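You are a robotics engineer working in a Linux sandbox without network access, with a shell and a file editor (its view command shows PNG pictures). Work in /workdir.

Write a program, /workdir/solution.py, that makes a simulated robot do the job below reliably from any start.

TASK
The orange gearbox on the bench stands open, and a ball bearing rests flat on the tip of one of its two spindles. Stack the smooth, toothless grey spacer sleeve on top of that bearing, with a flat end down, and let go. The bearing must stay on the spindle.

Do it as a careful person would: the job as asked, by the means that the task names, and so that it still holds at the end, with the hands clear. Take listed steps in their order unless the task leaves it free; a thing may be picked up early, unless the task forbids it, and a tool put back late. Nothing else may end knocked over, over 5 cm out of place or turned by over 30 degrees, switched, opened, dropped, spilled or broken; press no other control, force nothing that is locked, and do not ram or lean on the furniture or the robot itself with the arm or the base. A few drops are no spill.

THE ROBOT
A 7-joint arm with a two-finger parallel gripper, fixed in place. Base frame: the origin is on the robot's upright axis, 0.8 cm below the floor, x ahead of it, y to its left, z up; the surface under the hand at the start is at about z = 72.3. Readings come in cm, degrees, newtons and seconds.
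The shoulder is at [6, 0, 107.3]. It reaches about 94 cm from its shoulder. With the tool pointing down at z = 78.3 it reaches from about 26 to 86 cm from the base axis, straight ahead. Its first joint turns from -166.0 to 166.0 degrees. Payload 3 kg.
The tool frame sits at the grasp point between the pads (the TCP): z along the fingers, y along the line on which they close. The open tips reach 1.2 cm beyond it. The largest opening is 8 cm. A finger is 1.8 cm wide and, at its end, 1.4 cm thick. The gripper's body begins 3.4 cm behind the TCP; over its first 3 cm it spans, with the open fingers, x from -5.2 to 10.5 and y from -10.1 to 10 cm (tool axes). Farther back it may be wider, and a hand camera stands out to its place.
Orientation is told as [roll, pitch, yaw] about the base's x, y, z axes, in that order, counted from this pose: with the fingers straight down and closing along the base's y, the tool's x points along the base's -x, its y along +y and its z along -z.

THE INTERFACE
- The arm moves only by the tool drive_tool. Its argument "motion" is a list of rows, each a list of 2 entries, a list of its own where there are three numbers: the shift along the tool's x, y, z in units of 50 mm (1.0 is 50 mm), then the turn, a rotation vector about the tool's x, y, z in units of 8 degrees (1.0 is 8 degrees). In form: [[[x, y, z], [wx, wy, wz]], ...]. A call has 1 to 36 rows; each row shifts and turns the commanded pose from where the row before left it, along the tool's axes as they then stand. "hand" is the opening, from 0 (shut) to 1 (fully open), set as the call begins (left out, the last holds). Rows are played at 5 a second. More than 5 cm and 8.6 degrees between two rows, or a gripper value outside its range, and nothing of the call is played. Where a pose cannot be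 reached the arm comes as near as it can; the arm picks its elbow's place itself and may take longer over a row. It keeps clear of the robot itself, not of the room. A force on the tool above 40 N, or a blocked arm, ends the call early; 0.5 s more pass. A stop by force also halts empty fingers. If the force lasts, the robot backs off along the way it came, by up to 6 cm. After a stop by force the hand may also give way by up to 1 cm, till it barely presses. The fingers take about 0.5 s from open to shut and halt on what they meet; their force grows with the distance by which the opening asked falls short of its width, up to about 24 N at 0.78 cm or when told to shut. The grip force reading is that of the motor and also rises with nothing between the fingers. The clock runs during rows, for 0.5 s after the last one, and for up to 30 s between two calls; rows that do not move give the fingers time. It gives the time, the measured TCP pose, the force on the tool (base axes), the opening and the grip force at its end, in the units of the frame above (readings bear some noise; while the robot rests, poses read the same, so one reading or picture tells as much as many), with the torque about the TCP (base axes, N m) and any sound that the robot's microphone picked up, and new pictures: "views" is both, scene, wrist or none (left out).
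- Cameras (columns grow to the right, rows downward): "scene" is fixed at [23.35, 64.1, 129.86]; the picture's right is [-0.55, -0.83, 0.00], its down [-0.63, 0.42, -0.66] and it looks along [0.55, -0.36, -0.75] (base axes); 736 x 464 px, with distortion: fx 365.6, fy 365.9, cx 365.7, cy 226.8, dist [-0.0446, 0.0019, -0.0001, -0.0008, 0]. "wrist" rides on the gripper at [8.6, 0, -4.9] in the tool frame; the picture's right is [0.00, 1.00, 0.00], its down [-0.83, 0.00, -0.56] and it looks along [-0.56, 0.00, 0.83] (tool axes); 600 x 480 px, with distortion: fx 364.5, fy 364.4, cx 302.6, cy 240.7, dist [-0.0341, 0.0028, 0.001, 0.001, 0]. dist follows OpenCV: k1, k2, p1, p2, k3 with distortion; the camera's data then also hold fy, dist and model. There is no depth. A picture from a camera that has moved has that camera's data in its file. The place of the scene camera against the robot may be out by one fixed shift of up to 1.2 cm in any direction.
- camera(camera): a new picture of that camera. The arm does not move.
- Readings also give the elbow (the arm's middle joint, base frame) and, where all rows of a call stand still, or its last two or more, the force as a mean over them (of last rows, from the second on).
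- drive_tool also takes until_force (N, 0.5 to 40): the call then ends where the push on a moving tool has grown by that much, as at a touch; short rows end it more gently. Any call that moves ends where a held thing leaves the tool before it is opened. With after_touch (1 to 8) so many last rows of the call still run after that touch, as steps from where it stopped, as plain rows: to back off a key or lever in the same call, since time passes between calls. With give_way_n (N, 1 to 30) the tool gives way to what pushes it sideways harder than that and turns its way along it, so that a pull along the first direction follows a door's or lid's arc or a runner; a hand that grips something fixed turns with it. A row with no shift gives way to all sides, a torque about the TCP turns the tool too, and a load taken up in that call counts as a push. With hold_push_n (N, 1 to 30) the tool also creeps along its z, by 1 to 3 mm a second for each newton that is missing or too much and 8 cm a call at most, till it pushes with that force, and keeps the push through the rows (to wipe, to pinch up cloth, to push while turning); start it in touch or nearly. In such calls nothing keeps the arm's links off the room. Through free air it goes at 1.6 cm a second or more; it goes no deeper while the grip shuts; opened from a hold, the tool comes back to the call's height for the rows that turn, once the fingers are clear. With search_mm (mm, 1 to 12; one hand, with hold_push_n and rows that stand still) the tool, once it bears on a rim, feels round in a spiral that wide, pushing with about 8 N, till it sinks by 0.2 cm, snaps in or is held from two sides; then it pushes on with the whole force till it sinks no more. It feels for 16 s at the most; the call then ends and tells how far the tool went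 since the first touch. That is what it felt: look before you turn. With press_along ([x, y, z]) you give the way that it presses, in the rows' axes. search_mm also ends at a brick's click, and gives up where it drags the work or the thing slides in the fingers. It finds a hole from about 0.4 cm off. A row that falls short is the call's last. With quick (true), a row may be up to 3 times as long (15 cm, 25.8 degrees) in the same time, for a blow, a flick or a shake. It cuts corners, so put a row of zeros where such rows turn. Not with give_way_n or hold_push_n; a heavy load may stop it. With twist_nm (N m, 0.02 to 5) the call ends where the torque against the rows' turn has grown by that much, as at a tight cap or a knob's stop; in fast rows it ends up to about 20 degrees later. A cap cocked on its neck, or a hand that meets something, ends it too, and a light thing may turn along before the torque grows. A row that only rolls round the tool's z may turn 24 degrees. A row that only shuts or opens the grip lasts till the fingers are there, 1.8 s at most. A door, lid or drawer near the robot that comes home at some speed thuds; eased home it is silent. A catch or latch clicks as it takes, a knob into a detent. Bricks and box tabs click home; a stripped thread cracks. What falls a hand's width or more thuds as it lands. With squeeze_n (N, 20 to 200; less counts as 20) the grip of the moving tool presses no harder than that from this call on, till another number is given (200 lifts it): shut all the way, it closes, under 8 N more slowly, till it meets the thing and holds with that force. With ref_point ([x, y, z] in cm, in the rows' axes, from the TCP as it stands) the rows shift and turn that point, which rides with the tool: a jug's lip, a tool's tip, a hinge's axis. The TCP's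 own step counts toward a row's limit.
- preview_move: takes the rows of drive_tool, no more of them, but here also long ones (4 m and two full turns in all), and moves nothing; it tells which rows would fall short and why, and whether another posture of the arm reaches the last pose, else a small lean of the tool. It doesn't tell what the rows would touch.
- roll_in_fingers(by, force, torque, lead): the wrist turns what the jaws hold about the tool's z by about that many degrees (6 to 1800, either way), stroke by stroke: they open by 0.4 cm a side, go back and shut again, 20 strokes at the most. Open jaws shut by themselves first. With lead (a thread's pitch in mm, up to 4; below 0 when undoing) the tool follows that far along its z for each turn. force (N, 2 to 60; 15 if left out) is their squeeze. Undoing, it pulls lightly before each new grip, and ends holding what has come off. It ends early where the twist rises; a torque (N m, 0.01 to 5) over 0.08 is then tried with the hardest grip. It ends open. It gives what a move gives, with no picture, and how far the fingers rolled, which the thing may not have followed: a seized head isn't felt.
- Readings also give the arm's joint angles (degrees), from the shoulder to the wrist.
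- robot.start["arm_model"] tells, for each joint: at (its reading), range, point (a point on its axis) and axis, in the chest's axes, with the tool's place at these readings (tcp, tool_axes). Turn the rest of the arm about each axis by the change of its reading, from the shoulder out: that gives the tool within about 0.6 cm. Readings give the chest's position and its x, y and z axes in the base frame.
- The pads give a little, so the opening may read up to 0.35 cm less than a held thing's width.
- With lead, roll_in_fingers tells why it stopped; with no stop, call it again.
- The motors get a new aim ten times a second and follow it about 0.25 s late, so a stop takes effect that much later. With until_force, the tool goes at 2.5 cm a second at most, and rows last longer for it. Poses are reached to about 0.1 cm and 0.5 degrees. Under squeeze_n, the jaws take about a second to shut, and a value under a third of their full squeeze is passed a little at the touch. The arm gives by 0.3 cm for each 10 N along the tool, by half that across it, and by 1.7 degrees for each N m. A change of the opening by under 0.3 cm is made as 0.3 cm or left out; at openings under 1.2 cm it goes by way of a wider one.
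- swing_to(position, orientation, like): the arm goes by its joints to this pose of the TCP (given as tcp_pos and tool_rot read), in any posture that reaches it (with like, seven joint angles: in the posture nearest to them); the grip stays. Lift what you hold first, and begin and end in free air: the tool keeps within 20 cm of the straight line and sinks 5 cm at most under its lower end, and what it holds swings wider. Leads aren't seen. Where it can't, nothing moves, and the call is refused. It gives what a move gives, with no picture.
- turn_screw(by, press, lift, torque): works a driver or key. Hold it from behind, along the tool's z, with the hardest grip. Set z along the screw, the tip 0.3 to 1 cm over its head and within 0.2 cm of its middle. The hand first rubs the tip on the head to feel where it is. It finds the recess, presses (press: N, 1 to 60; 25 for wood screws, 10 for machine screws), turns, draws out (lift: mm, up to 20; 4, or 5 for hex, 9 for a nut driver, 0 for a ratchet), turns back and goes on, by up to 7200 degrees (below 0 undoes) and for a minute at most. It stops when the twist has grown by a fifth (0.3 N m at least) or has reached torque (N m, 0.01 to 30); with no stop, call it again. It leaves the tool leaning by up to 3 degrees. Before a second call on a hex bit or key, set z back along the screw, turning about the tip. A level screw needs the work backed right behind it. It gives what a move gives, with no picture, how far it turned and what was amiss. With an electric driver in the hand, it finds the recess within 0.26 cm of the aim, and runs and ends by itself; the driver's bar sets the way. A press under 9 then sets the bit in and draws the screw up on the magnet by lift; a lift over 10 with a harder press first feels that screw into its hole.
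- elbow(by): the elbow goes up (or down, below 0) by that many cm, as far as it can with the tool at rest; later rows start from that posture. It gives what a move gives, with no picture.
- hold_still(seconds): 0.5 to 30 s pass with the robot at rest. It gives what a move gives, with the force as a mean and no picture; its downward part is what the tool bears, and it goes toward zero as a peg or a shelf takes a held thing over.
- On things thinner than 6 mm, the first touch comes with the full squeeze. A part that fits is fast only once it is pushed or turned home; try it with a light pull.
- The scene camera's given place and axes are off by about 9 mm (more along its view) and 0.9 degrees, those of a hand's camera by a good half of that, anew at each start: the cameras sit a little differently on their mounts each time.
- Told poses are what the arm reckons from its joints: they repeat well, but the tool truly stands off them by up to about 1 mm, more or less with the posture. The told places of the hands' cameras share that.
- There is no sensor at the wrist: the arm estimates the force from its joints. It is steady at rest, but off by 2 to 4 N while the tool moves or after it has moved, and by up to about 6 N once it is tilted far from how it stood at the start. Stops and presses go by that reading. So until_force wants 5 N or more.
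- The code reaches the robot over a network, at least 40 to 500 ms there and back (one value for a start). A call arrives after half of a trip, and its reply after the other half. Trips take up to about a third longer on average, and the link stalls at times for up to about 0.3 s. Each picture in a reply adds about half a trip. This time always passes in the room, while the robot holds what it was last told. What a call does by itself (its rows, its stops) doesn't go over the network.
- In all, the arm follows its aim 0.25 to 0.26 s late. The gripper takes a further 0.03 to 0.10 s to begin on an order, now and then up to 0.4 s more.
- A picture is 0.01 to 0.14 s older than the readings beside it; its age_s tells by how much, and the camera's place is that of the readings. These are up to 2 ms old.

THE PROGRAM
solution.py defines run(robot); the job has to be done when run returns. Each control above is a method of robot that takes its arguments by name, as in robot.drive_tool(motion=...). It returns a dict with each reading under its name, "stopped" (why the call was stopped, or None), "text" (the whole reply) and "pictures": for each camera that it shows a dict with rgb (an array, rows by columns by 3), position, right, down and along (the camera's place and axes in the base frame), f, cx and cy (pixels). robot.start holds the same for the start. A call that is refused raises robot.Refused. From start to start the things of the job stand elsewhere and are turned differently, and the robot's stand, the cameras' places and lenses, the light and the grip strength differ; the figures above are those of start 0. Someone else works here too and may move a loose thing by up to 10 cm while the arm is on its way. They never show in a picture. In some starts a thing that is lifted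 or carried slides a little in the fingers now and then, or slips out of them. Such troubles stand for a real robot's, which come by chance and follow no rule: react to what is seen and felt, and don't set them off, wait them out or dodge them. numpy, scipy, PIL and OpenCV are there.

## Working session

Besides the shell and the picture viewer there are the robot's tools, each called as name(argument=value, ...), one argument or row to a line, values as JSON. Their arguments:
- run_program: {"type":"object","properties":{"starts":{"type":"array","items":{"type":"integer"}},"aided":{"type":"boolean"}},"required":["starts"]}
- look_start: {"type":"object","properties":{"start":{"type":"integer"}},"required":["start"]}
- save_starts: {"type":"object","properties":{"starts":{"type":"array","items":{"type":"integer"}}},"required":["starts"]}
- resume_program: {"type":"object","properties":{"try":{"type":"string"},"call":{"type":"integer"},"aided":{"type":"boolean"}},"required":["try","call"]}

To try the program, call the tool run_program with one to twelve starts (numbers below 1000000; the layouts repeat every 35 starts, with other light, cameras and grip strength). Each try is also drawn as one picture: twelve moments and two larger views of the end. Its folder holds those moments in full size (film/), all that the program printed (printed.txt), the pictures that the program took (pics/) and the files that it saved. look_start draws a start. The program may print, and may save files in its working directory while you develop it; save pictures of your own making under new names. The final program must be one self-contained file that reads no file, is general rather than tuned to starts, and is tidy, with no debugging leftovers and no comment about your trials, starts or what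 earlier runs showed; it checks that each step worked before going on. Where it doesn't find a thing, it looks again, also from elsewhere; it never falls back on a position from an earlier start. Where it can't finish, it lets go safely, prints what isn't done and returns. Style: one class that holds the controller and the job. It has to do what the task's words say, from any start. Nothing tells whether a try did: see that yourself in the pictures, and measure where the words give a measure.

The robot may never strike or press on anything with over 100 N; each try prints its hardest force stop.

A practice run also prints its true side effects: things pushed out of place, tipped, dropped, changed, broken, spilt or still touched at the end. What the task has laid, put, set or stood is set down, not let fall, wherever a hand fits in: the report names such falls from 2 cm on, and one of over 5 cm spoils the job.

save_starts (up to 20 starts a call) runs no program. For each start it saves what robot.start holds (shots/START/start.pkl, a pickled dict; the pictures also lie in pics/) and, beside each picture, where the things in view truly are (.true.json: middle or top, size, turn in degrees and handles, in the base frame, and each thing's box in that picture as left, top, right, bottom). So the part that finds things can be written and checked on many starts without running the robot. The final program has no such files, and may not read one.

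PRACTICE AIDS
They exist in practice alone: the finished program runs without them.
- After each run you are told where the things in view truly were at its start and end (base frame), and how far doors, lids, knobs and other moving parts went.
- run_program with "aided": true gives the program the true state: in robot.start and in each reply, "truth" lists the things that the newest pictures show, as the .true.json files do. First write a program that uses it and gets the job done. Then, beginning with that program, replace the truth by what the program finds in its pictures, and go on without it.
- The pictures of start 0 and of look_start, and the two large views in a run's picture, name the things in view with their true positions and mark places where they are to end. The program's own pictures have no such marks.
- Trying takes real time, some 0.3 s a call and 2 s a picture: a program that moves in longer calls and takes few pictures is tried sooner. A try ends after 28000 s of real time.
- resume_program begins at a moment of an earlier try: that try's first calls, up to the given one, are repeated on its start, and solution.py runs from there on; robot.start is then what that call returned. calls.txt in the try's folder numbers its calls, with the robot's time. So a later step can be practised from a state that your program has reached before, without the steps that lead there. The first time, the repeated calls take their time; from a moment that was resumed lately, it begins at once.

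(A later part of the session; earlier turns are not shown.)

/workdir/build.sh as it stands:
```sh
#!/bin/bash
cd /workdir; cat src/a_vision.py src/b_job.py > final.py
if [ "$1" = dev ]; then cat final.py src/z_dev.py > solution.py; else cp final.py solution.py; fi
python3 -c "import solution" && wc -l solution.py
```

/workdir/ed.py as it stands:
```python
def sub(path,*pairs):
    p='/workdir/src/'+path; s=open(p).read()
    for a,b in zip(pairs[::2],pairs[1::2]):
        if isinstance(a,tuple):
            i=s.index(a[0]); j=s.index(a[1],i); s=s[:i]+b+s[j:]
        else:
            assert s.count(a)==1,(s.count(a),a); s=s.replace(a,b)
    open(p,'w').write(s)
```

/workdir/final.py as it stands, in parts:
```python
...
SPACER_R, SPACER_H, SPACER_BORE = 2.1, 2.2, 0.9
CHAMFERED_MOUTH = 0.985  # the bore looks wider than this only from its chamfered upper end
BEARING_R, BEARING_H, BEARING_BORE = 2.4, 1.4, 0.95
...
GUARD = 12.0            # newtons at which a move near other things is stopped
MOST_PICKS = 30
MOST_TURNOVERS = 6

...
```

```bash
cd /workdir && python3 - <<'E'
from ed import sub
sub('a_vision.py',"MOST_TURNOVERS = 6","MOST_TURNOVERS = 10","MOST_PICKS = 30","MOST_PICKS = 45",
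"CHAMFERED_MOUTH = 0.985  # the bore looks wider than this only from its chamfered upper end","CHAMFERED_MOUTH = 0.985     # the bore looks wider than this only at its chamfered upper end")
E
./build.sh && cp final.py v038.py && awk 'length>100' solution.py; python3 -m pyflakes solution.py 2>&1 | head
```

```text
1050 solution.py
python3.13: No module named pyflakes
```

run_program(
  starts=[136,137,138,139,140,141,142,143,144,145,146,147],
)

```text
start 136: the program ran to its end; ended at 99 s after 26 calls; force stops 0; side effects: none; picture: runs/038_start136/film.png
truly, at the start (base frame, cm): twenty-two millimetre bearing spacer middle [41.5, 13.1, 71.8], turned 83.0 degrees; ball bearing middle [79.9, 35.4, 77.5], turned 174.0 degrees; gripper finger middle [53.0, -14.3, 72.5], turned -94.0 degrees; shaft coupling middle [48.2, -0.7, 72.7], turned 174.0 degrees; gripper finger middle [58.3, -14.8, 72.5], turned -96.0 degrees; encoder battery middle [53.1, -27.9, 73.2], turned -89.0 degrees; encoder battery middle [52.6, -33.3, 73.2], turned -107.0 degrees; twenty-four-tooth timing pulley middle [49.1, 8.2, 71.7], turned 174.0 degrees; encoder battery middle [52.0, -38.9, 73.2], turned -77.0 degrees; belt pluck button middle [74.3, -4.4, 72.9], slid to -0.0 (shut 0.0, open 0.4)
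truly, at the end (base frame, cm): twenty-two millimetre bearing spacer middle [79.9, 35.5, 79.3], turned -167.0 degrees; ball bearing middle [79.9, 35.4, 77.5], turned 174.0 degrees; click wrench setting dial middle [88.2, 53.2, 92.3], turned to 0.0 degrees (shut 0.0, open 120.0); click wrench middle [87.4, 55.2, 94.1], turned to -0.0 degrees (shut 0.0, open 32.0); reducer pinion middle [53.0, 36.0, 72.0], turned 174.0 degrees; parts tray middle [53.0, 36.0, 72.0], turned -96.0 degrees; new spur gear middle [49.2, 18.3, 71.7], turned 174.0 degrees; reducer cover middle [99.0, 35.3, 72.5], turned -96.0 degrees; twenty-four-tooth timing pulley middle [49.1, 8.2, 71.7], turned 174.0 degrees; thumb screw middle [102.6, 50.7, 71.9], turned 170.0 degrees; wiping cloth middle [95.7, 12.2, 70.8], its own corners [[90.3, 21.2, 70.8], [86.9, 7.6, 70.7], [100.7, 3.3, 70.8], [104.4, 17.4, 71.0]], 100% lying open
truly, parts that move: belt pluck button slides from 0 (shut) to 4 (open) mm: -0 at the start, -0 to -0 on the way, -0 at the end; click wrench setting dial turns from 0 (shut) to 120 (open) degrees: 0 at the start, 0 to 0 on the way, 0 at the end; click wrench turns from 0 (shut) to 32 (open) degrees: -0 at the start, -0 to -0 on the way, -0 at the end; screws drawer slides from 0 (shut) to 336 (open) mm: 0 at the start, 0 to 0 on the way, 0 at the end; flanges drawer slides from 0 (shut) to 336 (open) mm: 0 at the start, 0 to 0 on the way, 0 at the end
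Done: the spacer stands on the bearing, and the hand is clear.

start 137: the program ran to its end; ended at 140 s after 46 calls; force stops 0; side effects: none; picture: runs/038_start137/film.png
truly, at the start (base frame, cm): twenty-two millimetre bearing spacer middle [32.0, 40.2, 72.4], turned 37.0 degrees; ball bearing middle [71.5, 35.9, 78.1], turned -179.0 degrees; new spur gear middle [50.6, 30.4, 72.3], turned -179.0 degrees; twenty-four-tooth timing pulley middle [51.8, 20.4, 72.3], turned -179.0 degrees; shaft coupling middle [51.9, 11.4, 73.3], turned -179.0 degrees; reducer pinion middle [52.3, 48.4, 72.6], turned -179.0 degrees; parts tray middle [52.3, 48.4, 72.6], turned -89.0 degrees; sockets drawer middle [36.2, 33.6, 59.7], slid to 0.0 (shut 0.0, open 33.6)
truly, at the end (base frame, cm): twenty-two millimetre bearing spacer middle [71.5, 35.9, 79.9], turned 122.0 degrees; ball bearing middle [71.5, 35.9, 78.1], turned -179.0 degrees; new spur gear middle [50.6, 30.4, 72.3], turned -179.0 degrees; click wrench setting dial middle [77.7, 54.6, 92.9], turned to 0.0 degrees (shut 0.0, open 120.0); click wrench middle [76.6, 56.4, 94.7], turned to -0.0 degrees (shut 0.0, open 32.0); reducer pinion middle [52.3, 48.4, 72.6], turned -179.0 degrees; parts tray middle [52.3, 48.4, 72.6], turned -89.0 degrees; twenty-four-tooth timing pulley middle [51.8, 20.4, 72.3], turned -179.0 degrees; reducer cover middle [90.5, 38.0, 73.1], turned -89.0 degrees; sockets drawer middle [36.2, 33.6, 59.7], slid to 0.0 (shut 0.0, open 33.6); thumb screw middle [92.2, 53.7, 72.5], turned 177.0 degrees; wiping cloth middle [90.0, 14.6, 71.4], its own corners [[83.6, 23.0, 71.4], [81.8, 9.0, 71.3], [96.0, 6.4, 71.4], [98.0, 20.9, 71.6]], 100% lying open
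truly, parts that move: sockets drawer slides from 0 (shut) to 336 (open) mm: 0 at the start, 0 to 0 on the way, 0 at the end; belt pluck button slides from 0 (shut) to 4 (open) mm: -0 at the start, -0 to -0 on the way, -0 at the end; click wrench setting dial turns from 0 (shut) to 120 (open) degrees: 0 at the start, 0 to 0 on the way, 0 at the end; click wrench turns from 0 (shut) to 32 (open) degrees: -0 at the start, -0 to -0 on the way, -0 at the end
The spacer is no longer where it was; trying again.
The spacer has slipped out of the fingers; trying again.
Done: the spacer stands on the bearing, and the hand is clear.

start 138: the program ran to its end; ended at 234 s after 83 calls; force stops 0; side effects: none; picture: runs/038_start138/film.png
truly, at the start (base frame, cm): twenty-two millimetre bearing spacer middle [44.8, 13.0, 72.7], turned -14.0 degrees; ball bearing middle [79.0, 35.5, 78.4], turned 176.0 degrees; twenty-four-tooth timing pulley middle [63.0, 6.3, 72.6], turned 176.0 degrees; new spur gear middle [62.7, 16.3, 72.6], turned 176.0 degrees; shaft coupling middle [62.4, -2.7, 73.6], turned 176.0 degrees; gripper finger middle [54.1, -15.2, 73.4], turned -92.0 degrees; gripper finger middle [59.4, -15.5, 73.4], turned -94.0 degrees; reducer pinion middle [65.8, 34.1, 72.9], turned 176.0 degrees; parts tray middle [65.8, 34.1, 72.9], turned -94.0 degrees; belt pluck button middle [74.9, -4.5, 73.8], slid to -0.0 (shut 0.0, open 0.4)
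truly, at the end (base frame, cm): twenty-two millimetre bearing spacer middle [79.0, 35.5, 80.2], turned 105.0 degrees; ball bearing middle [79.0, 35.5, 78.4], turned 176.0 degrees; reducer pinion middle [65.8, 34.1, 72.9], turned 176.0 degrees; parts tray middle [65.8, 34.1, 72.9], turned -94.0 degrees; new spur gear middle [62.7, 16.3, 72.6], turned 176.0 degrees; twenty-four-tooth timing pulley middle [63.0, 6.3, 72.6], turned 176.0 degrees; reducer cover middle [98.1, 36.0, 73.4], turned -94.0 degrees; wiping cloth middle [95.7, 12.8, 71.7], its own corners [[90.0, 21.6, 71.7], [87.1, 7.9, 71.6], [101.0, 4.1, 71.7], [104.3, 18.4, 71.9]], 100% lying open; shaft coupling middle [62.4, -2.7, 73.6], turned 176.0 degrees; thumb screw middle [101.2, 51.5, 72.8], turned 172.0 degrees; belt pluck button middle [74.9, -4.5, 73.8], slid to -0.0 (shut 0.0, open 0.4); sockets drawer middle [43.7, 36.2, 60.0], slid to 0.0 (shut 0.0, open 33.6)
truly, parts that move: belt pluck button slides from 0 (shut) to 4 (open) mm: -0 at the start, -0 to -0 on the way, -0 at the end; click wrench setting dial turns from 0 (shut) to 120 (open) degrees: 0 at the start, 0 to 0 on the way, 0 at the end; click wrench turns from 0 (shut) to 32 (open) degrees: -0 at the start, -0 to -0 on the way, -0 at the end; sockets drawer slides from 0 (shut) to 336 (open) mm: 0 at the start, 0 to 0 on the way, 0 at the end; fingers drawer slides from 0 (shut) to 336 (open) mm: 0 at the start, 0 to 0 on the way, 0 at the end; screws drawer slides from 0 (shut) to 336 (open) mm: 0 at the start, 0 to 0 on the way, 0 at the end; flanges drawer slides from 0 (shut) to 336 (open) mm: 0 at the start, 0 to 0 on the way, 0 at the end; tension carriage slides from -4 (shut) to 4 (open) mm: 0 at the start, 0 to 0 on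 the way, 0 at the end
The spacer has slipped out of the fingers; trying again.
The spacer is no longer where it was; trying again.
The spacer has slipped out of the fingers; trying again.
The spacer has slipped out of the fingers; trying again.
The spacer has slipped out of the fingers; trying again.
Done: the spacer stands on the bearing, and the hand is clear.

start 139: the program ran to its end; ended at 98 s after 26 calls; force stops 0; side effects: none; picture: runs/038_start139/film.png
truly, at the start (base frame, cm): twenty-two millimetre bearing spacer middle [42.7, 36.2, 72.6], turned 125.0 degrees; ball bearing middle [24.0, 77.8, 78.3], turned -86.0 degrees; reducer pinion middle [13.5, 58.0, 72.8], turned -86.0 degrees; parts tray middle [13.5, 58.0, 72.7], turned 4.0 degrees; new spur gear middle [31.6, 57.3, 72.5], turned -86.0 degrees; click wrench middle [3.3, 81.8, 94.8], turned to -0.0 degrees (shut 0.0, open 32.0); twenty-four-tooth timing pulley middle [41.5, 59.1, 72.5], turned -86.0 degrees
truly, at the end (base frame, cm): twenty-two millimetre bearing spacer middle [24.0, 77.9, 80.1], turned -15.0 degrees; ball bearing middle [24.0, 77.8, 78.3], turned -86.0 degrees; new spur gear middle [31.6, 57.3, 72.5], turned -86.0 degrees; twenty-four-tooth timing pulley middle [41.5, 59.1, 72.5], turned -86.0 degrees; reducer pinion middle [13.5, 58.0, 72.8], turned -86.0 degrees; parts tray middle [13.5, 58.0, 72.7], turned 4.0 degrees; click wrench middle [3.3, 81.8, 94.8], turned to -0.0 degrees (shut 0.0, open 32.0); shaft coupling middle [50.5, 59.8, 73.5], turned -86.0 degrees; reducer cover middle [20.8, 96.6, 73.2], turned 4.0 degrees; sockets drawer middle [28.3, 42.7, 59.9], slid to 0.0 (shut 0.0, open 33.6); wiping cloth middle [44.1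, 97.5, 71.6], its own corners [[36.2, 90.6, 71.6], [50.2, 89.7, 71.5], [52.0, 104.0, 71.6], [37.4, 105.2, 71.7]], 100% lying open; belt pluck button middle [64.2, 79.4, 73.7], slid to -0.0 (shut 0.0, open 0.4)
truly, parts that move: click wrench turns from 0 (shut) to 32 (open) degrees: -0 at the start, -0 to -0 on the way, -0 at the end; click wrench setting dial turns from 0 (shut) to 120 (open) degrees: 0 at the start, 0 to 0 on the way, 0 at the end; sockets drawer slides from 0 (shut) to 336 (open) mm: 0 at the start, 0 to 0 on the way, 0 at the end; belt pluck button slides from 0 (shut) to 4 (open) mm: -0 at the start, -0 to -0 on the way, -0 at the end; fingers drawer slides from 0 (shut) to 336 (open) mm: 0 at the start, 0 to 0 on the way, 0 at the end
Done: the spacer stands on the bearing, and the hand is clear.

start 140: the program ran to its end; ended at 98 s after 25 calls; force stops 0; side effects: none; picture: runs/038_start140/film.png
truly, at the start (base frame, cm): twenty-two millimetre bearing spacer middle [39.5, 49.9, 71.9], turned -179.0 degrees; ball bearing middle [78.3, 32.0, 77.6], turned -177.0 degrees
truly, at the end (base frame, cm): twenty-two millimetre bearing spacer middle [78.3, 32.0, 79.4], turned -89.0 degrees; ball bearing middle [78.3, 32.0, 77.6], turned -177.0 degrees; click wrench setting dial middle [83.9, 50.9, 92.5], turned to 0.0 degrees (shut 0.0, open 120.0); click wrench middle [82.8, 52.6, 94.2], turned to -0.0 degrees (shut 0.0, open 32.0); new spur gear middle [57.4, 29.9, 71.8], turned -177.0 degrees; reducer pinion middle [58.6, 48.0, 72.1], turned -177.0 degrees; twenty-four-tooth timing pulley middle [58.9, 20.0, 71.8], turned -177.0 degrees; parts tray middle [58.6, 48.0, 72.1], turned -87.0 degrees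; shaft coupling middle [59.3, 11.0, 72.8], turned -177.0 degrees; reducer cover middle [97.2, 34.7, 72.6], turned -87.0 degrees; sockets drawer middle [43.1, 28.7, 59.2], slid to 0.0 (shut 0.0, open 33.6); wiping cloth middle [97.5, 11.3, 70.9], its own corners [[90.8, 19.5, 70.9], [89.4, 5.5, 70.8], [103.7, 3.3, 70.9], [105.3, 17.8, 71.1]], 100% lying open; thumb screw middle [98.7, 57.9, 72.1], turned -174.0 degrees
truly, parts that move: click wrench setting dial turns from 0 (shut) to 120 (open) degrees: 0 at the start, 0 to 0 on the way, 0 at the end; click wrench turns from 0 (shut) to 32 (open) degrees: -0 at the start, -0 to -0 on the way, -0 at the end; belt pluck button slides from 0 (shut) to 4 (open) mm: -0 at the start, -0 to -0 on the way, -0 at the end; sockets drawer slides from 0 (shut) to 336 (open) mm: 0 at the start, 0 to 0 on the way, 0 at the end; fingers drawer slides from 0 (shut) to 336 (open) mm: 0 at the start, 0 to 0 on the way, 0 at the end
Done: the spacer stands on the bearing, and the hand is clear.

start 141: the program ran to its end; ended at 92 s after 25 calls; force stops 0; side effects: none; picture: runs/038_start141/film.png
truly, at the start (base frame, cm): twenty-two millimetre bearing spacer middle [31.6, 51.5, 72.7], turned 29.0 degrees; ball bearing middle [77.1, 36.5, 78.4], turned 175.0 degrees; reducer pinion middle [39.6, 37.7, 72.9], turned 175.0 degrees; parts tray middle [39.6, 37.7, 72.9], turned -95.0 degrees; new spur gear middle [35.9, 20.0, 72.6], turned 175.0 degrees
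truly, at the end (base frame, cm): twenty-two millimetre bearing spacer middle [77.1, 36.5, 80.2], turned 115.0 degrees; ball bearing middle [77.1, 36.5, 78.4], turned 175.0 degrees; reducer pinion middle [39.6, 37.7, 72.9], turned 175.0 degrees; parts tray middle [39.6, 37.7, 72.9], turned -95.0 degrees; reducer cover middle [96.2, 36.6, 73.4], turned -95.0 degrees; new spur gear middle [35.9, 20.0, 72.6], turned 175.0 degrees; sockets drawer middle [41.8, 38.1, 60.0], slid to 0.0 (shut 0.0, open 33.6); wiping cloth middle [93.2, 13.4, 71.7], its own corners [[87.7, 22.4, 71.7], [84.4, 8.8, 71.6], [98.3, 4.6, 71.7], [101.9, 18.8, 71.9]], 100% lying open
truly, parts that move: belt pluck button slides from 0 (shut) to 4 (open) mm: -0 at the start, -0 to -0 on the way, -0 at the end; click wrench turns from 0 (shut) to 32 (open) degrees: -0 at the start, -0 to -0 on the way, -0 at the end; sockets drawer slides from 0 (shut) to 336 (open) mm: 0 at the start, 0 to 0 on the way, 0 at the end; fingers drawer slides from 0 (shut) to 336 (open) mm: 0 at the start, 0 to 0 on the way, 0 at the end
Done: the spacer stands on the bearing, and the hand is clear.

start 142: the program ran to its end; ended at 653 s after 199 calls; force stops 0; side effects: none; picture: runs/038_start142/film.png
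truly, at the start (base frame, cm): twenty-two millimetre bearing spacer middle [39.8, 23.1, 72.1], turned -100.0 degrees; ball bearing middle [74.0, 52.1, 77.7], turned -175.0 degrees
truly, at the end (base frame, cm): twenty-two millimetre bearing spacer middle [74.0, 52.0, 79.6], turned -111.0 degrees; ball bearing middle [74.0, 52.1, 77.7], turned -175.0 degrees; reducer pinion middle [50.6, 47.9, 72.2], turned -175.0 degrees; parts tray middle [50.6, 47.9, 72.2], turned -85.0 degrees; new spur gear middle [50.1, 29.7, 71.9], turned -175.0 degrees; reducer cover middle [92.8, 55.5, 72.7], turned -85.0 degrees; sockets drawer middle [38.9, 47.5, 59.4], slid to 0.0 (shut 0.0, open 33.6); wiping cloth middle [93.9, 32.1, 71.0], its own corners [[86.9, 40.0, 71.0], [86.1, 26.0, 70.9], [100.5, 24.3, 71.0], [101.5, 38.9, 71.2]], 100% lying open
truly, parts that move: belt pluck button slides from 0 (shut) to 4 (open) mm: -0 at the start, -0 to -0 on the way, -0 at the end; sockets drawer slides from 0 (shut) to 336 (open) mm: 0 at the start, 0 to 0 on the way, 0 at the end; click wrench turns from 0 (shut) to 32 (open) degrees: -0 at the start, -0 to -0 on the way, -0 at the end; screws drawer slides from 0 (shut) to 336 (open) mm: 0 at the start, 0 to 0 on the way, 0 at the end
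The spacer has slipped out of the fingers; trying again.
The spacer does not sit true on the bearing; trying again.
The spacer does not sit true on the bearing; trying again.
The spacer has slid too far in the fingers; trying again.
The spacer has slipped out of the fingers; trying again.
The spacer has slipped out of the fingers; trying again.
The spacer has slipped out of the fingers; trying again.
The spacer has slipped out of the fingers; trying again.
The spacer has to be set upright first; trying again.
The spacer has slipped out of the fingers; trying again.
The spacer has slipped out of the fingers; trying again.
The spacer has to be set upright first; trying again.
The spacer has slipped out of the fingers; trying again.
The spacer has slipped out of the fingers; trying again.
The spacer has to be set upright first; trying again.
The spacer has slipped out of the fingers; trying again.
The spacer has to be set upright first; trying again.
The spacer has slipped out of the fingers; trying again.
The spacer has to be set upright first; trying again.
The spacer has slipped out of the fingers; trying again.
The spacer has to be set upright first; trying again.
Done: the spacer stands on the bearing, and the hand is clear.

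start 143: the program ran to its end; ended at 128 s after 35 calls; force stops 0; side effects: none; picture: runs/038_start143/film.png
truly, at the start (base frame, cm): twenty-two millimetre bearing spacer middle [40.3, 1.7, 73.2], turned -101.0 degrees; ball bearing middle [77.3, 29.7, 78.9], turned 178.0 degrees; shaft coupling middle [56.0, -11.9, 74.1], turned 178.0 degrees; gripper finger middle [54.0, -21.8, 73.8], turned -90.0 degrees; twenty-four-tooth timing pulley middle [56.3, -2.9, 73.1], turned 178.0 degrees; gripper finger middle [59.3, -22.0, 73.8], turned -92.0 degrees; encoder battery middle [55.1, -35.4, 74.6], turned -85.0 degrees; new spur gear middle [55.6, 7.2, 73.1], turned 178.0 degrees; encoder battery middle [54.9, -40.8, 74.6], turned -103.0 degrees
truly, at the end (base frame, cm): twenty-two millimetre bearing spacer middle [77.3, 29.7, 80.7], turned 169.0 degrees; ball bearing middle [77.3, 29.7, 78.9], turned 178.0 degrees; reducer pinion middle [58.1, 25.1, 73.4], turned 178.0 degrees; click wrench setting dial middle [84.4, 48.0, 93.7], turned to 0.0 degrees (shut 0.0, open 120.0); parts tray middle [58.1, 25.1, 73.3], turned -92.0 degrees; click wrench middle [83.4, 49.9, 95.5], turned to -0.0 degrees (shut 0.0, open 32.0); new spur gear middle [55.6, 7.2, 73.1], turned 178.0 degrees; reducer cover middle [96.4, 30.9, 73.8], turned -92.0 degrees; thumb screw middle [98.9, 46.5, 73.3], turned 174.0 degrees; twenty-four-tooth timing pulley middle [56.3, -2.9, 73.1], turned 178.0 degrees; sockets drawer middle [41.9, 29.2, 60.5], slid to 0.0 (shut 0.0, open 33.6); wiping cloth middle [94.7, 7.6, 72.2], its own corners [[88.7, 16.2, 72.2], [86.2, 2.4, 72.1], [100.3, -0.9, 72.2], [103.1, 13.4, 72.4]], 100% lying open
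truly, parts that move: click wrench setting dial turns from 0 (shut) to 120 (open) degrees: 0 at the start, 0 to 0 on the way, 0 at the end; click wrench turns from 0 (shut) to 32 (open) degrees: -0 at the start, -0 to -0 on the way, -0 at the end; belt pluck button slides from 0 (shut) to 4 (open) mm: -0 at the start, -0 to -0 on the way, -0 at the end; sockets drawer slides from 0 (shut) to 336 (open) mm: 0 at the start, 0 to 0 on the way, 0 at the end; fingers drawer slides from 0 (shut) to 336 (open) mm: 0 at the start, 0 to 0 on the way, 0 at the end; screws drawer slides from 0 (shut) to 336 (open) mm: 0 at the start, 0 to 0 on the way, 0 at the end; flanges drawer slides from 0 (shut) to 336 (open) mm: 0 at the start, 0 to 0 on the way, 0 at the end
The spacer is no longer where it was; trying again.
Done: the spacer stands on the bearing, and the hand is clear.

start 144: the program ran to its end; ended at 276 s after 81 calls; force stops 0; side effects: none; picture: runs/038_start144/film.png
truly, at the start (base frame, cm): twenty-two millimetre bearing spacer middle [27.3, 30.8, 72.2], turned 3.0 degrees; ball bearing middle [71.7, 55.2, 77.9], turned -173.0 degrees; gripper finger middle [56.5, 0.8, 72.9], turned -81.0 degrees; shaft coupling middle [57.3, 7.8, 73.1], turned -173.0 degrees; encoder battery middle [59.6, -12.5, 73.6], turned -76.0 degrees; gripper finger middle [61.8, 1.5, 72.9], turned -83.0 degrees; twenty-four-tooth timing pulley middle [56.2, 16.7, 72.1], turned -173.0 degrees; encoder battery middle [60.3, -17.8, 73.6], turned -95.0 degrees; encoder battery middle [61.0, -23.4, 73.6], turned -64.0 degrees; new spur gear middle [54.0, 26.5, 72.1], turned -173.0 degrees
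truly, at the end (base frame, cm): twenty-two millimetre bearing spacer middle [71.7, 55.2, 79.7], turned -165.0 degrees; ball bearing middle [71.7, 55.2, 77.9], turned -173.0 degrees; reducer pinion middle [53.9, 44.6, 72.4], turned -173.0 degrees; parts tray middle [53.9, 44.6, 72.4], turned -83.0 degrees; click wrench setting dial middle [75.9, 74.5, 92.7], turned to 0.0 degrees (shut 0.0, open 120.0); click wrench middle [74.7, 76.2, 94.5], turned to -0.0 degrees (shut 0.0, open 32.0); new spur gear middle [54.0, 26.5, 72.1], turned -173.0 degrees; reducer cover middle [90.4, 59.3, 72.9], turned -83.0 degrees; thumb screw middle [90.5, 75.1, 72.3], turned -177.0 degrees; wiping cloth middle [92.3, 36.0, 71.2], its own corners [[85.0, 43.7, 71.2], [84.7, 29.6, 71.1], [99.1, 28.5, 71.2], [99.6, 43.1, 71.4]], 100% lying open; sockets drawer middle [36.8, 49.4, 59.5], slid to 0.0 (shut 0.0, open 33.6); twenty-four-tooth timing pulley middle [56.2, 16.7, 72.1], turned -173.0 degrees
truly, parts that move: click wrench setting dial turns from 0 (shut) to 120 (open) degrees: 0 at the start, 0 to 0 on the way, 0 at the end; click wrench turns from 0 (shut) to 32 (open) degrees: -0 at the start, -0 to -0 on the way, -0 at the end; belt pluck button slides from 0 (shut) to 4 (open) mm: -0 at the start, -0 to -0 on the way, -0 at the end; sockets drawer slides from 0 (shut) to 336 (open) mm: 0 at the start, 0 to 0 on the way, 0 at the end; fingers drawer slides from 0 (shut) to 336 (open) mm: 0 at the start, 0 to 0 on the way, 0 at the end; screws drawer slides from 0 (shut) to 336 (open) mm: 0 at the start, 0 to 0 on the way, 0 at the end
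The spacer has slipped out of the fingers; trying again.
The spacer has to be set upright first; trying again.
The spacer has slipped out of the fingers; trying again.
The spacer has to be set upright first; trying again.
The spacer has slipped out of the fingers; trying again.
The spacer does not sit true on the bearing; trying again.
Done: the spacer stands on the bearing, and the hand is clear.

start 145: the program ran to its end; ended at 106 s after 33 calls; force stops 0; side effects: none; picture: runs/038_start145/film.png
truly, at the start (base frame, cm): twenty-two millimetre bearing spacer middle [36.9, 42.3, 72.7], turned 67.0 degrees; ball bearing middle [74.1, 21.5, 78.4], turned 174.0 degrees; shaft coupling middle [51.2, -2.9, 73.6], turned 174.0 degrees; twenty-four-tooth timing pulley middle [52.3, 6.0, 72.6], turned 174.0 degrees; new spur gear middle [52.4, 16.1, 72.6], turned 174.0 degrees; belt pluck button middle [68.1, -18.3, 73.8], slid to -0.0 (shut 0.0, open 0.4); gripper finger middle [52.0, -28.5, 73.4], turned -97.0 degrees; tension carriage middle [73.6, -27.3, 74.9], slid to 0.0 (shut -0.4, open 0.4); reducer pinion middle [56.4, 33.7, 72.9], turned 174.0 degrees; parts tray middle [56.4, 33.7, 72.9], turned -96.0 degrees
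truly, at the end (base frame, cm): twenty-two millimetre bearing spacer middle [74.2, 21.5, 80.2], turned 175.0 degrees; ball bearing middle [74.1, 21.5, 78.4], turned 174.0 degrees; reducer pinion middle [56.4, 33.7, 72.9], turned 174.0 degrees; click wrench middle [81.9, 41.1, 95.0], turned to -0.0 degrees (shut 0.0, open 32.0); parts tray middle [56.4, 33.7, 72.9], turned -96.0 degrees; new spur gear middle [52.4, 16.1, 72.6], turned 174.0 degrees; twenty-four-tooth timing pulley middle [52.3, 6.0, 72.6], turned 174.0 degrees; shaft coupling middle [51.2, -2.9, 73.6], turned 174.0 degrees; reducer cover middle [93.2, 21.1, 73.4], turned -96.0 degrees; thumb screw middle [97.0, 36.4, 72.8], turned 170.0 degrees; wiping cloth middle [89.7, -2.0, 71.7], its own corners [[84.4, 7.1, 71.7], [80.8, -6.5, 71.6], [94.6, -10.9, 71.7], [98.5, 3.2, 71.9]], 100% lying open
truly, parts that move: belt pluck button slides from 0 (shut) to 4 (open) mm: -0 at the start, -0 to -0 on the way, -0 at the end; tension carriage slides from -4 (shut) to 4 (open) mm: 0 at the start, 0 to 0 on the way, 0 at the end; click wrench turns from 0 (shut) to 32 (open) degrees: -0 at the start, -0 to -0 on the way, -0 at the end
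The spacer is no longer where it was; trying again.
Done: the spacer stands on the bearing, and the hand is clear.

start 146: the program ran to its end; ended at 98 s after 28 calls; force stops 0; side effects: none; picture: runs/038_start146/film.png
truly, at the start (base frame, cm): twenty-two millimetre bearing spacer middle [34.1, 18.2, 72.7], turned 113.0 degrees; ball bearing middle [69.8, 32.6, 78.3], turned -178.0 degrees; twenty-four-tooth timing pulley middle [51.3, -4.1, 72.5], turned -178.0 degrees; shaft coupling middle [51.6, -13.1, 73.5], turned -178.0 degrees; new spur gear middle [49.9, 5.8, 72.5], turned -178.0 degrees; gripper finger middle [50.3, -20.4, 73.3], turned -86.0 degrees; gripper finger middle [55.6, -20.1, 73.3], turned -88.0 degrees; belt pluck button middle [69.9, -7.6, 73.8], slid to -0.0 (shut 0.0, open 0.4); reducer pinion middle [51.2, 23.9, 72.8], turned -178.0 degrees; parts tray middle [51.2, 23.9, 72.8], turned -88.0 degrees; encoder battery middle [52.3, -33.9, 74.0], turned -81.0 degrees; tension carriage middle [76.7, -15.7, 74.9], slid to 0.0 (shut -0.4, open 0.4)
truly, at the end (base frame, cm): twenty-two millimetre bearing spacer middle [69.8, 32.7, 80.2], turned -74.0 degrees; ball bearing middle [69.8, 32.6, 78.3], turned -178.0 degrees; reducer pinion middle [51.2, 23.9, 72.8], turned -178.0 degrees; parts tray middle [51.2, 23.9, 72.8], turned -88.0 degrees; reducer cover middle [88.7, 35.2, 73.3], turned -88.0 degrees; new spur gear middle [49.9, 5.8, 72.5], turned -178.0 degrees; sockets drawer middle [34.6, 29.6, 60.0], slid to 0.0 (shut 0.0, open 33.6); wiping cloth middle [88.8, 11.8, 71.6], its own corners [[82.2, 20.0, 71.6], [80.7, 6.0, 71.5], [95.0, 3.7, 71.6], [96.7, 18.3, 71.8]], 100% lying open; twenty-four-tooth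 timing pulley middle [51.3, -4.1, 72.5], turned -178.0 degrees
truly, parts that move: belt pluck button slides from 0 (shut) to 4 (open) mm: -0 at the start, -0 to -0 on the way, -0 at the end; tension carriage slides from -4 (shut) to 4 (open) mm: 0 at the start, 0 to 0 on the way, 0 at the end; sockets drawer slides from 0 (shut) to 336 (open) mm: 0 at the start, 0 to 0 on the way, 0 at the end; click wrench turns from 0 (shut) to 32 (open) degrees: -0 at the start, -0 to -0 on the way, -0 at the end
Done: the spacer stands on the bearing, and the hand is clear.

start 147: the program ran to its end; ended at 254 s after 82 calls; force stops 0; side effects: none; picture: runs/038_start147/film.png
truly, at the start (base frame, cm): twenty-two millimetre bearing spacer middle [32.0, 12.3, 71.6], turned -132.0 degrees; ball bearing middle [75.7, 39.9, 77.3], turned -179.0 degrees; twenty-four-tooth timing pulley middle [42.1, 9.0, 71.5], turned -179.0 degrees; new spur gear middle [40.9, 18.9, 71.5], turned -179.0 degrees; shaft coupling middle [42.3, 0.0, 72.5], turned -179.0 degrees; reducer pinion middle [42.5, 37.0, 71.8], turned -179.0 degrees; parts tray middle [42.5, 37.0, 71.8], turned -89.0 degrees
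truly, at the end (base frame, cm): twenty-two millimetre bearing spacer middle [75.7, 39.8, 79.1], turned 91.0 degrees; ball bearing middle [75.7, 39.9, 77.3], turned -179.0 degrees; click wrench middle [80.7, 60.4, 93.9], turned to -0.0 degrees (shut 0.0, open 32.0); reducer pinion middle [42.5, 37.0, 71.8], turned -179.0 degrees; parts tray middle [42.5, 37.0, 71.8], turned -89.0 degrees; reducer cover middle [94.6, 42.1, 72.3], turned -89.0 degrees; new spur gear middle [40.9, 18.9, 71.5], turned -179.0 degrees; thumb screw middle [96.3, 57.8, 71.7], turned 177.0 degrees; sockets drawer middle [40.4, 37.5, 58.9], slid to 0.0 (shut 0.0, open 33.6); wiping cloth middle [94.3, 18.7, 70.6], its own corners [[87.8, 27.1, 70.6], [86.1, 13.1, 70.5], [100.3, 10.5, 70.6], [102.3, 25.0, 70.8]], 100% lying open; twenty-four-tooth timing pulley middle [42.1, 9.0, 71.5], turned -179.0 degrees
truly, parts that move: click wrench setting dial turns from 0 (shut) to 120 (open) degrees: 0 at the start, 0 to 0 on the way, 0 at the end; click wrench turns from 0 (shut) to 32 (open) degrees: -0 at the start, -0 to -0 on the way, -0 at the end; belt pluck button slides from 0 (shut) to 4 (open) mm: -0 at the start, -0 to -0 on the way, -0 at the end; sockets drawer slides from 0 (shut) to 336 (open) mm: 0 at the start, 0 to 0 on the way, 0 at the end; fingers drawer slides from 0 (shut) to 336 (open) mm: 0 at the start, 0 to 0 on the way, 0 at the end; screws drawer slides from 0 (shut) to 336 (open) mm: 0 at the start, 0 to 0 on the way, 0 at the end; flanges drawer slides from 0 (shut) to 336 (open) mm: 0 at the start, 0 to 0 on the way, 0 at the end
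The spacer is no longer where it was; trying again.
The spacer has slipped out of the fingers; trying again.
The spacer has slipped out of the fingers; trying again.
The spacer has slipped out of the fingers; trying again.
The spacer has slipped out of the fingers; trying again.
Done: the spacer stands on the bearing, and the hand is clear.
```

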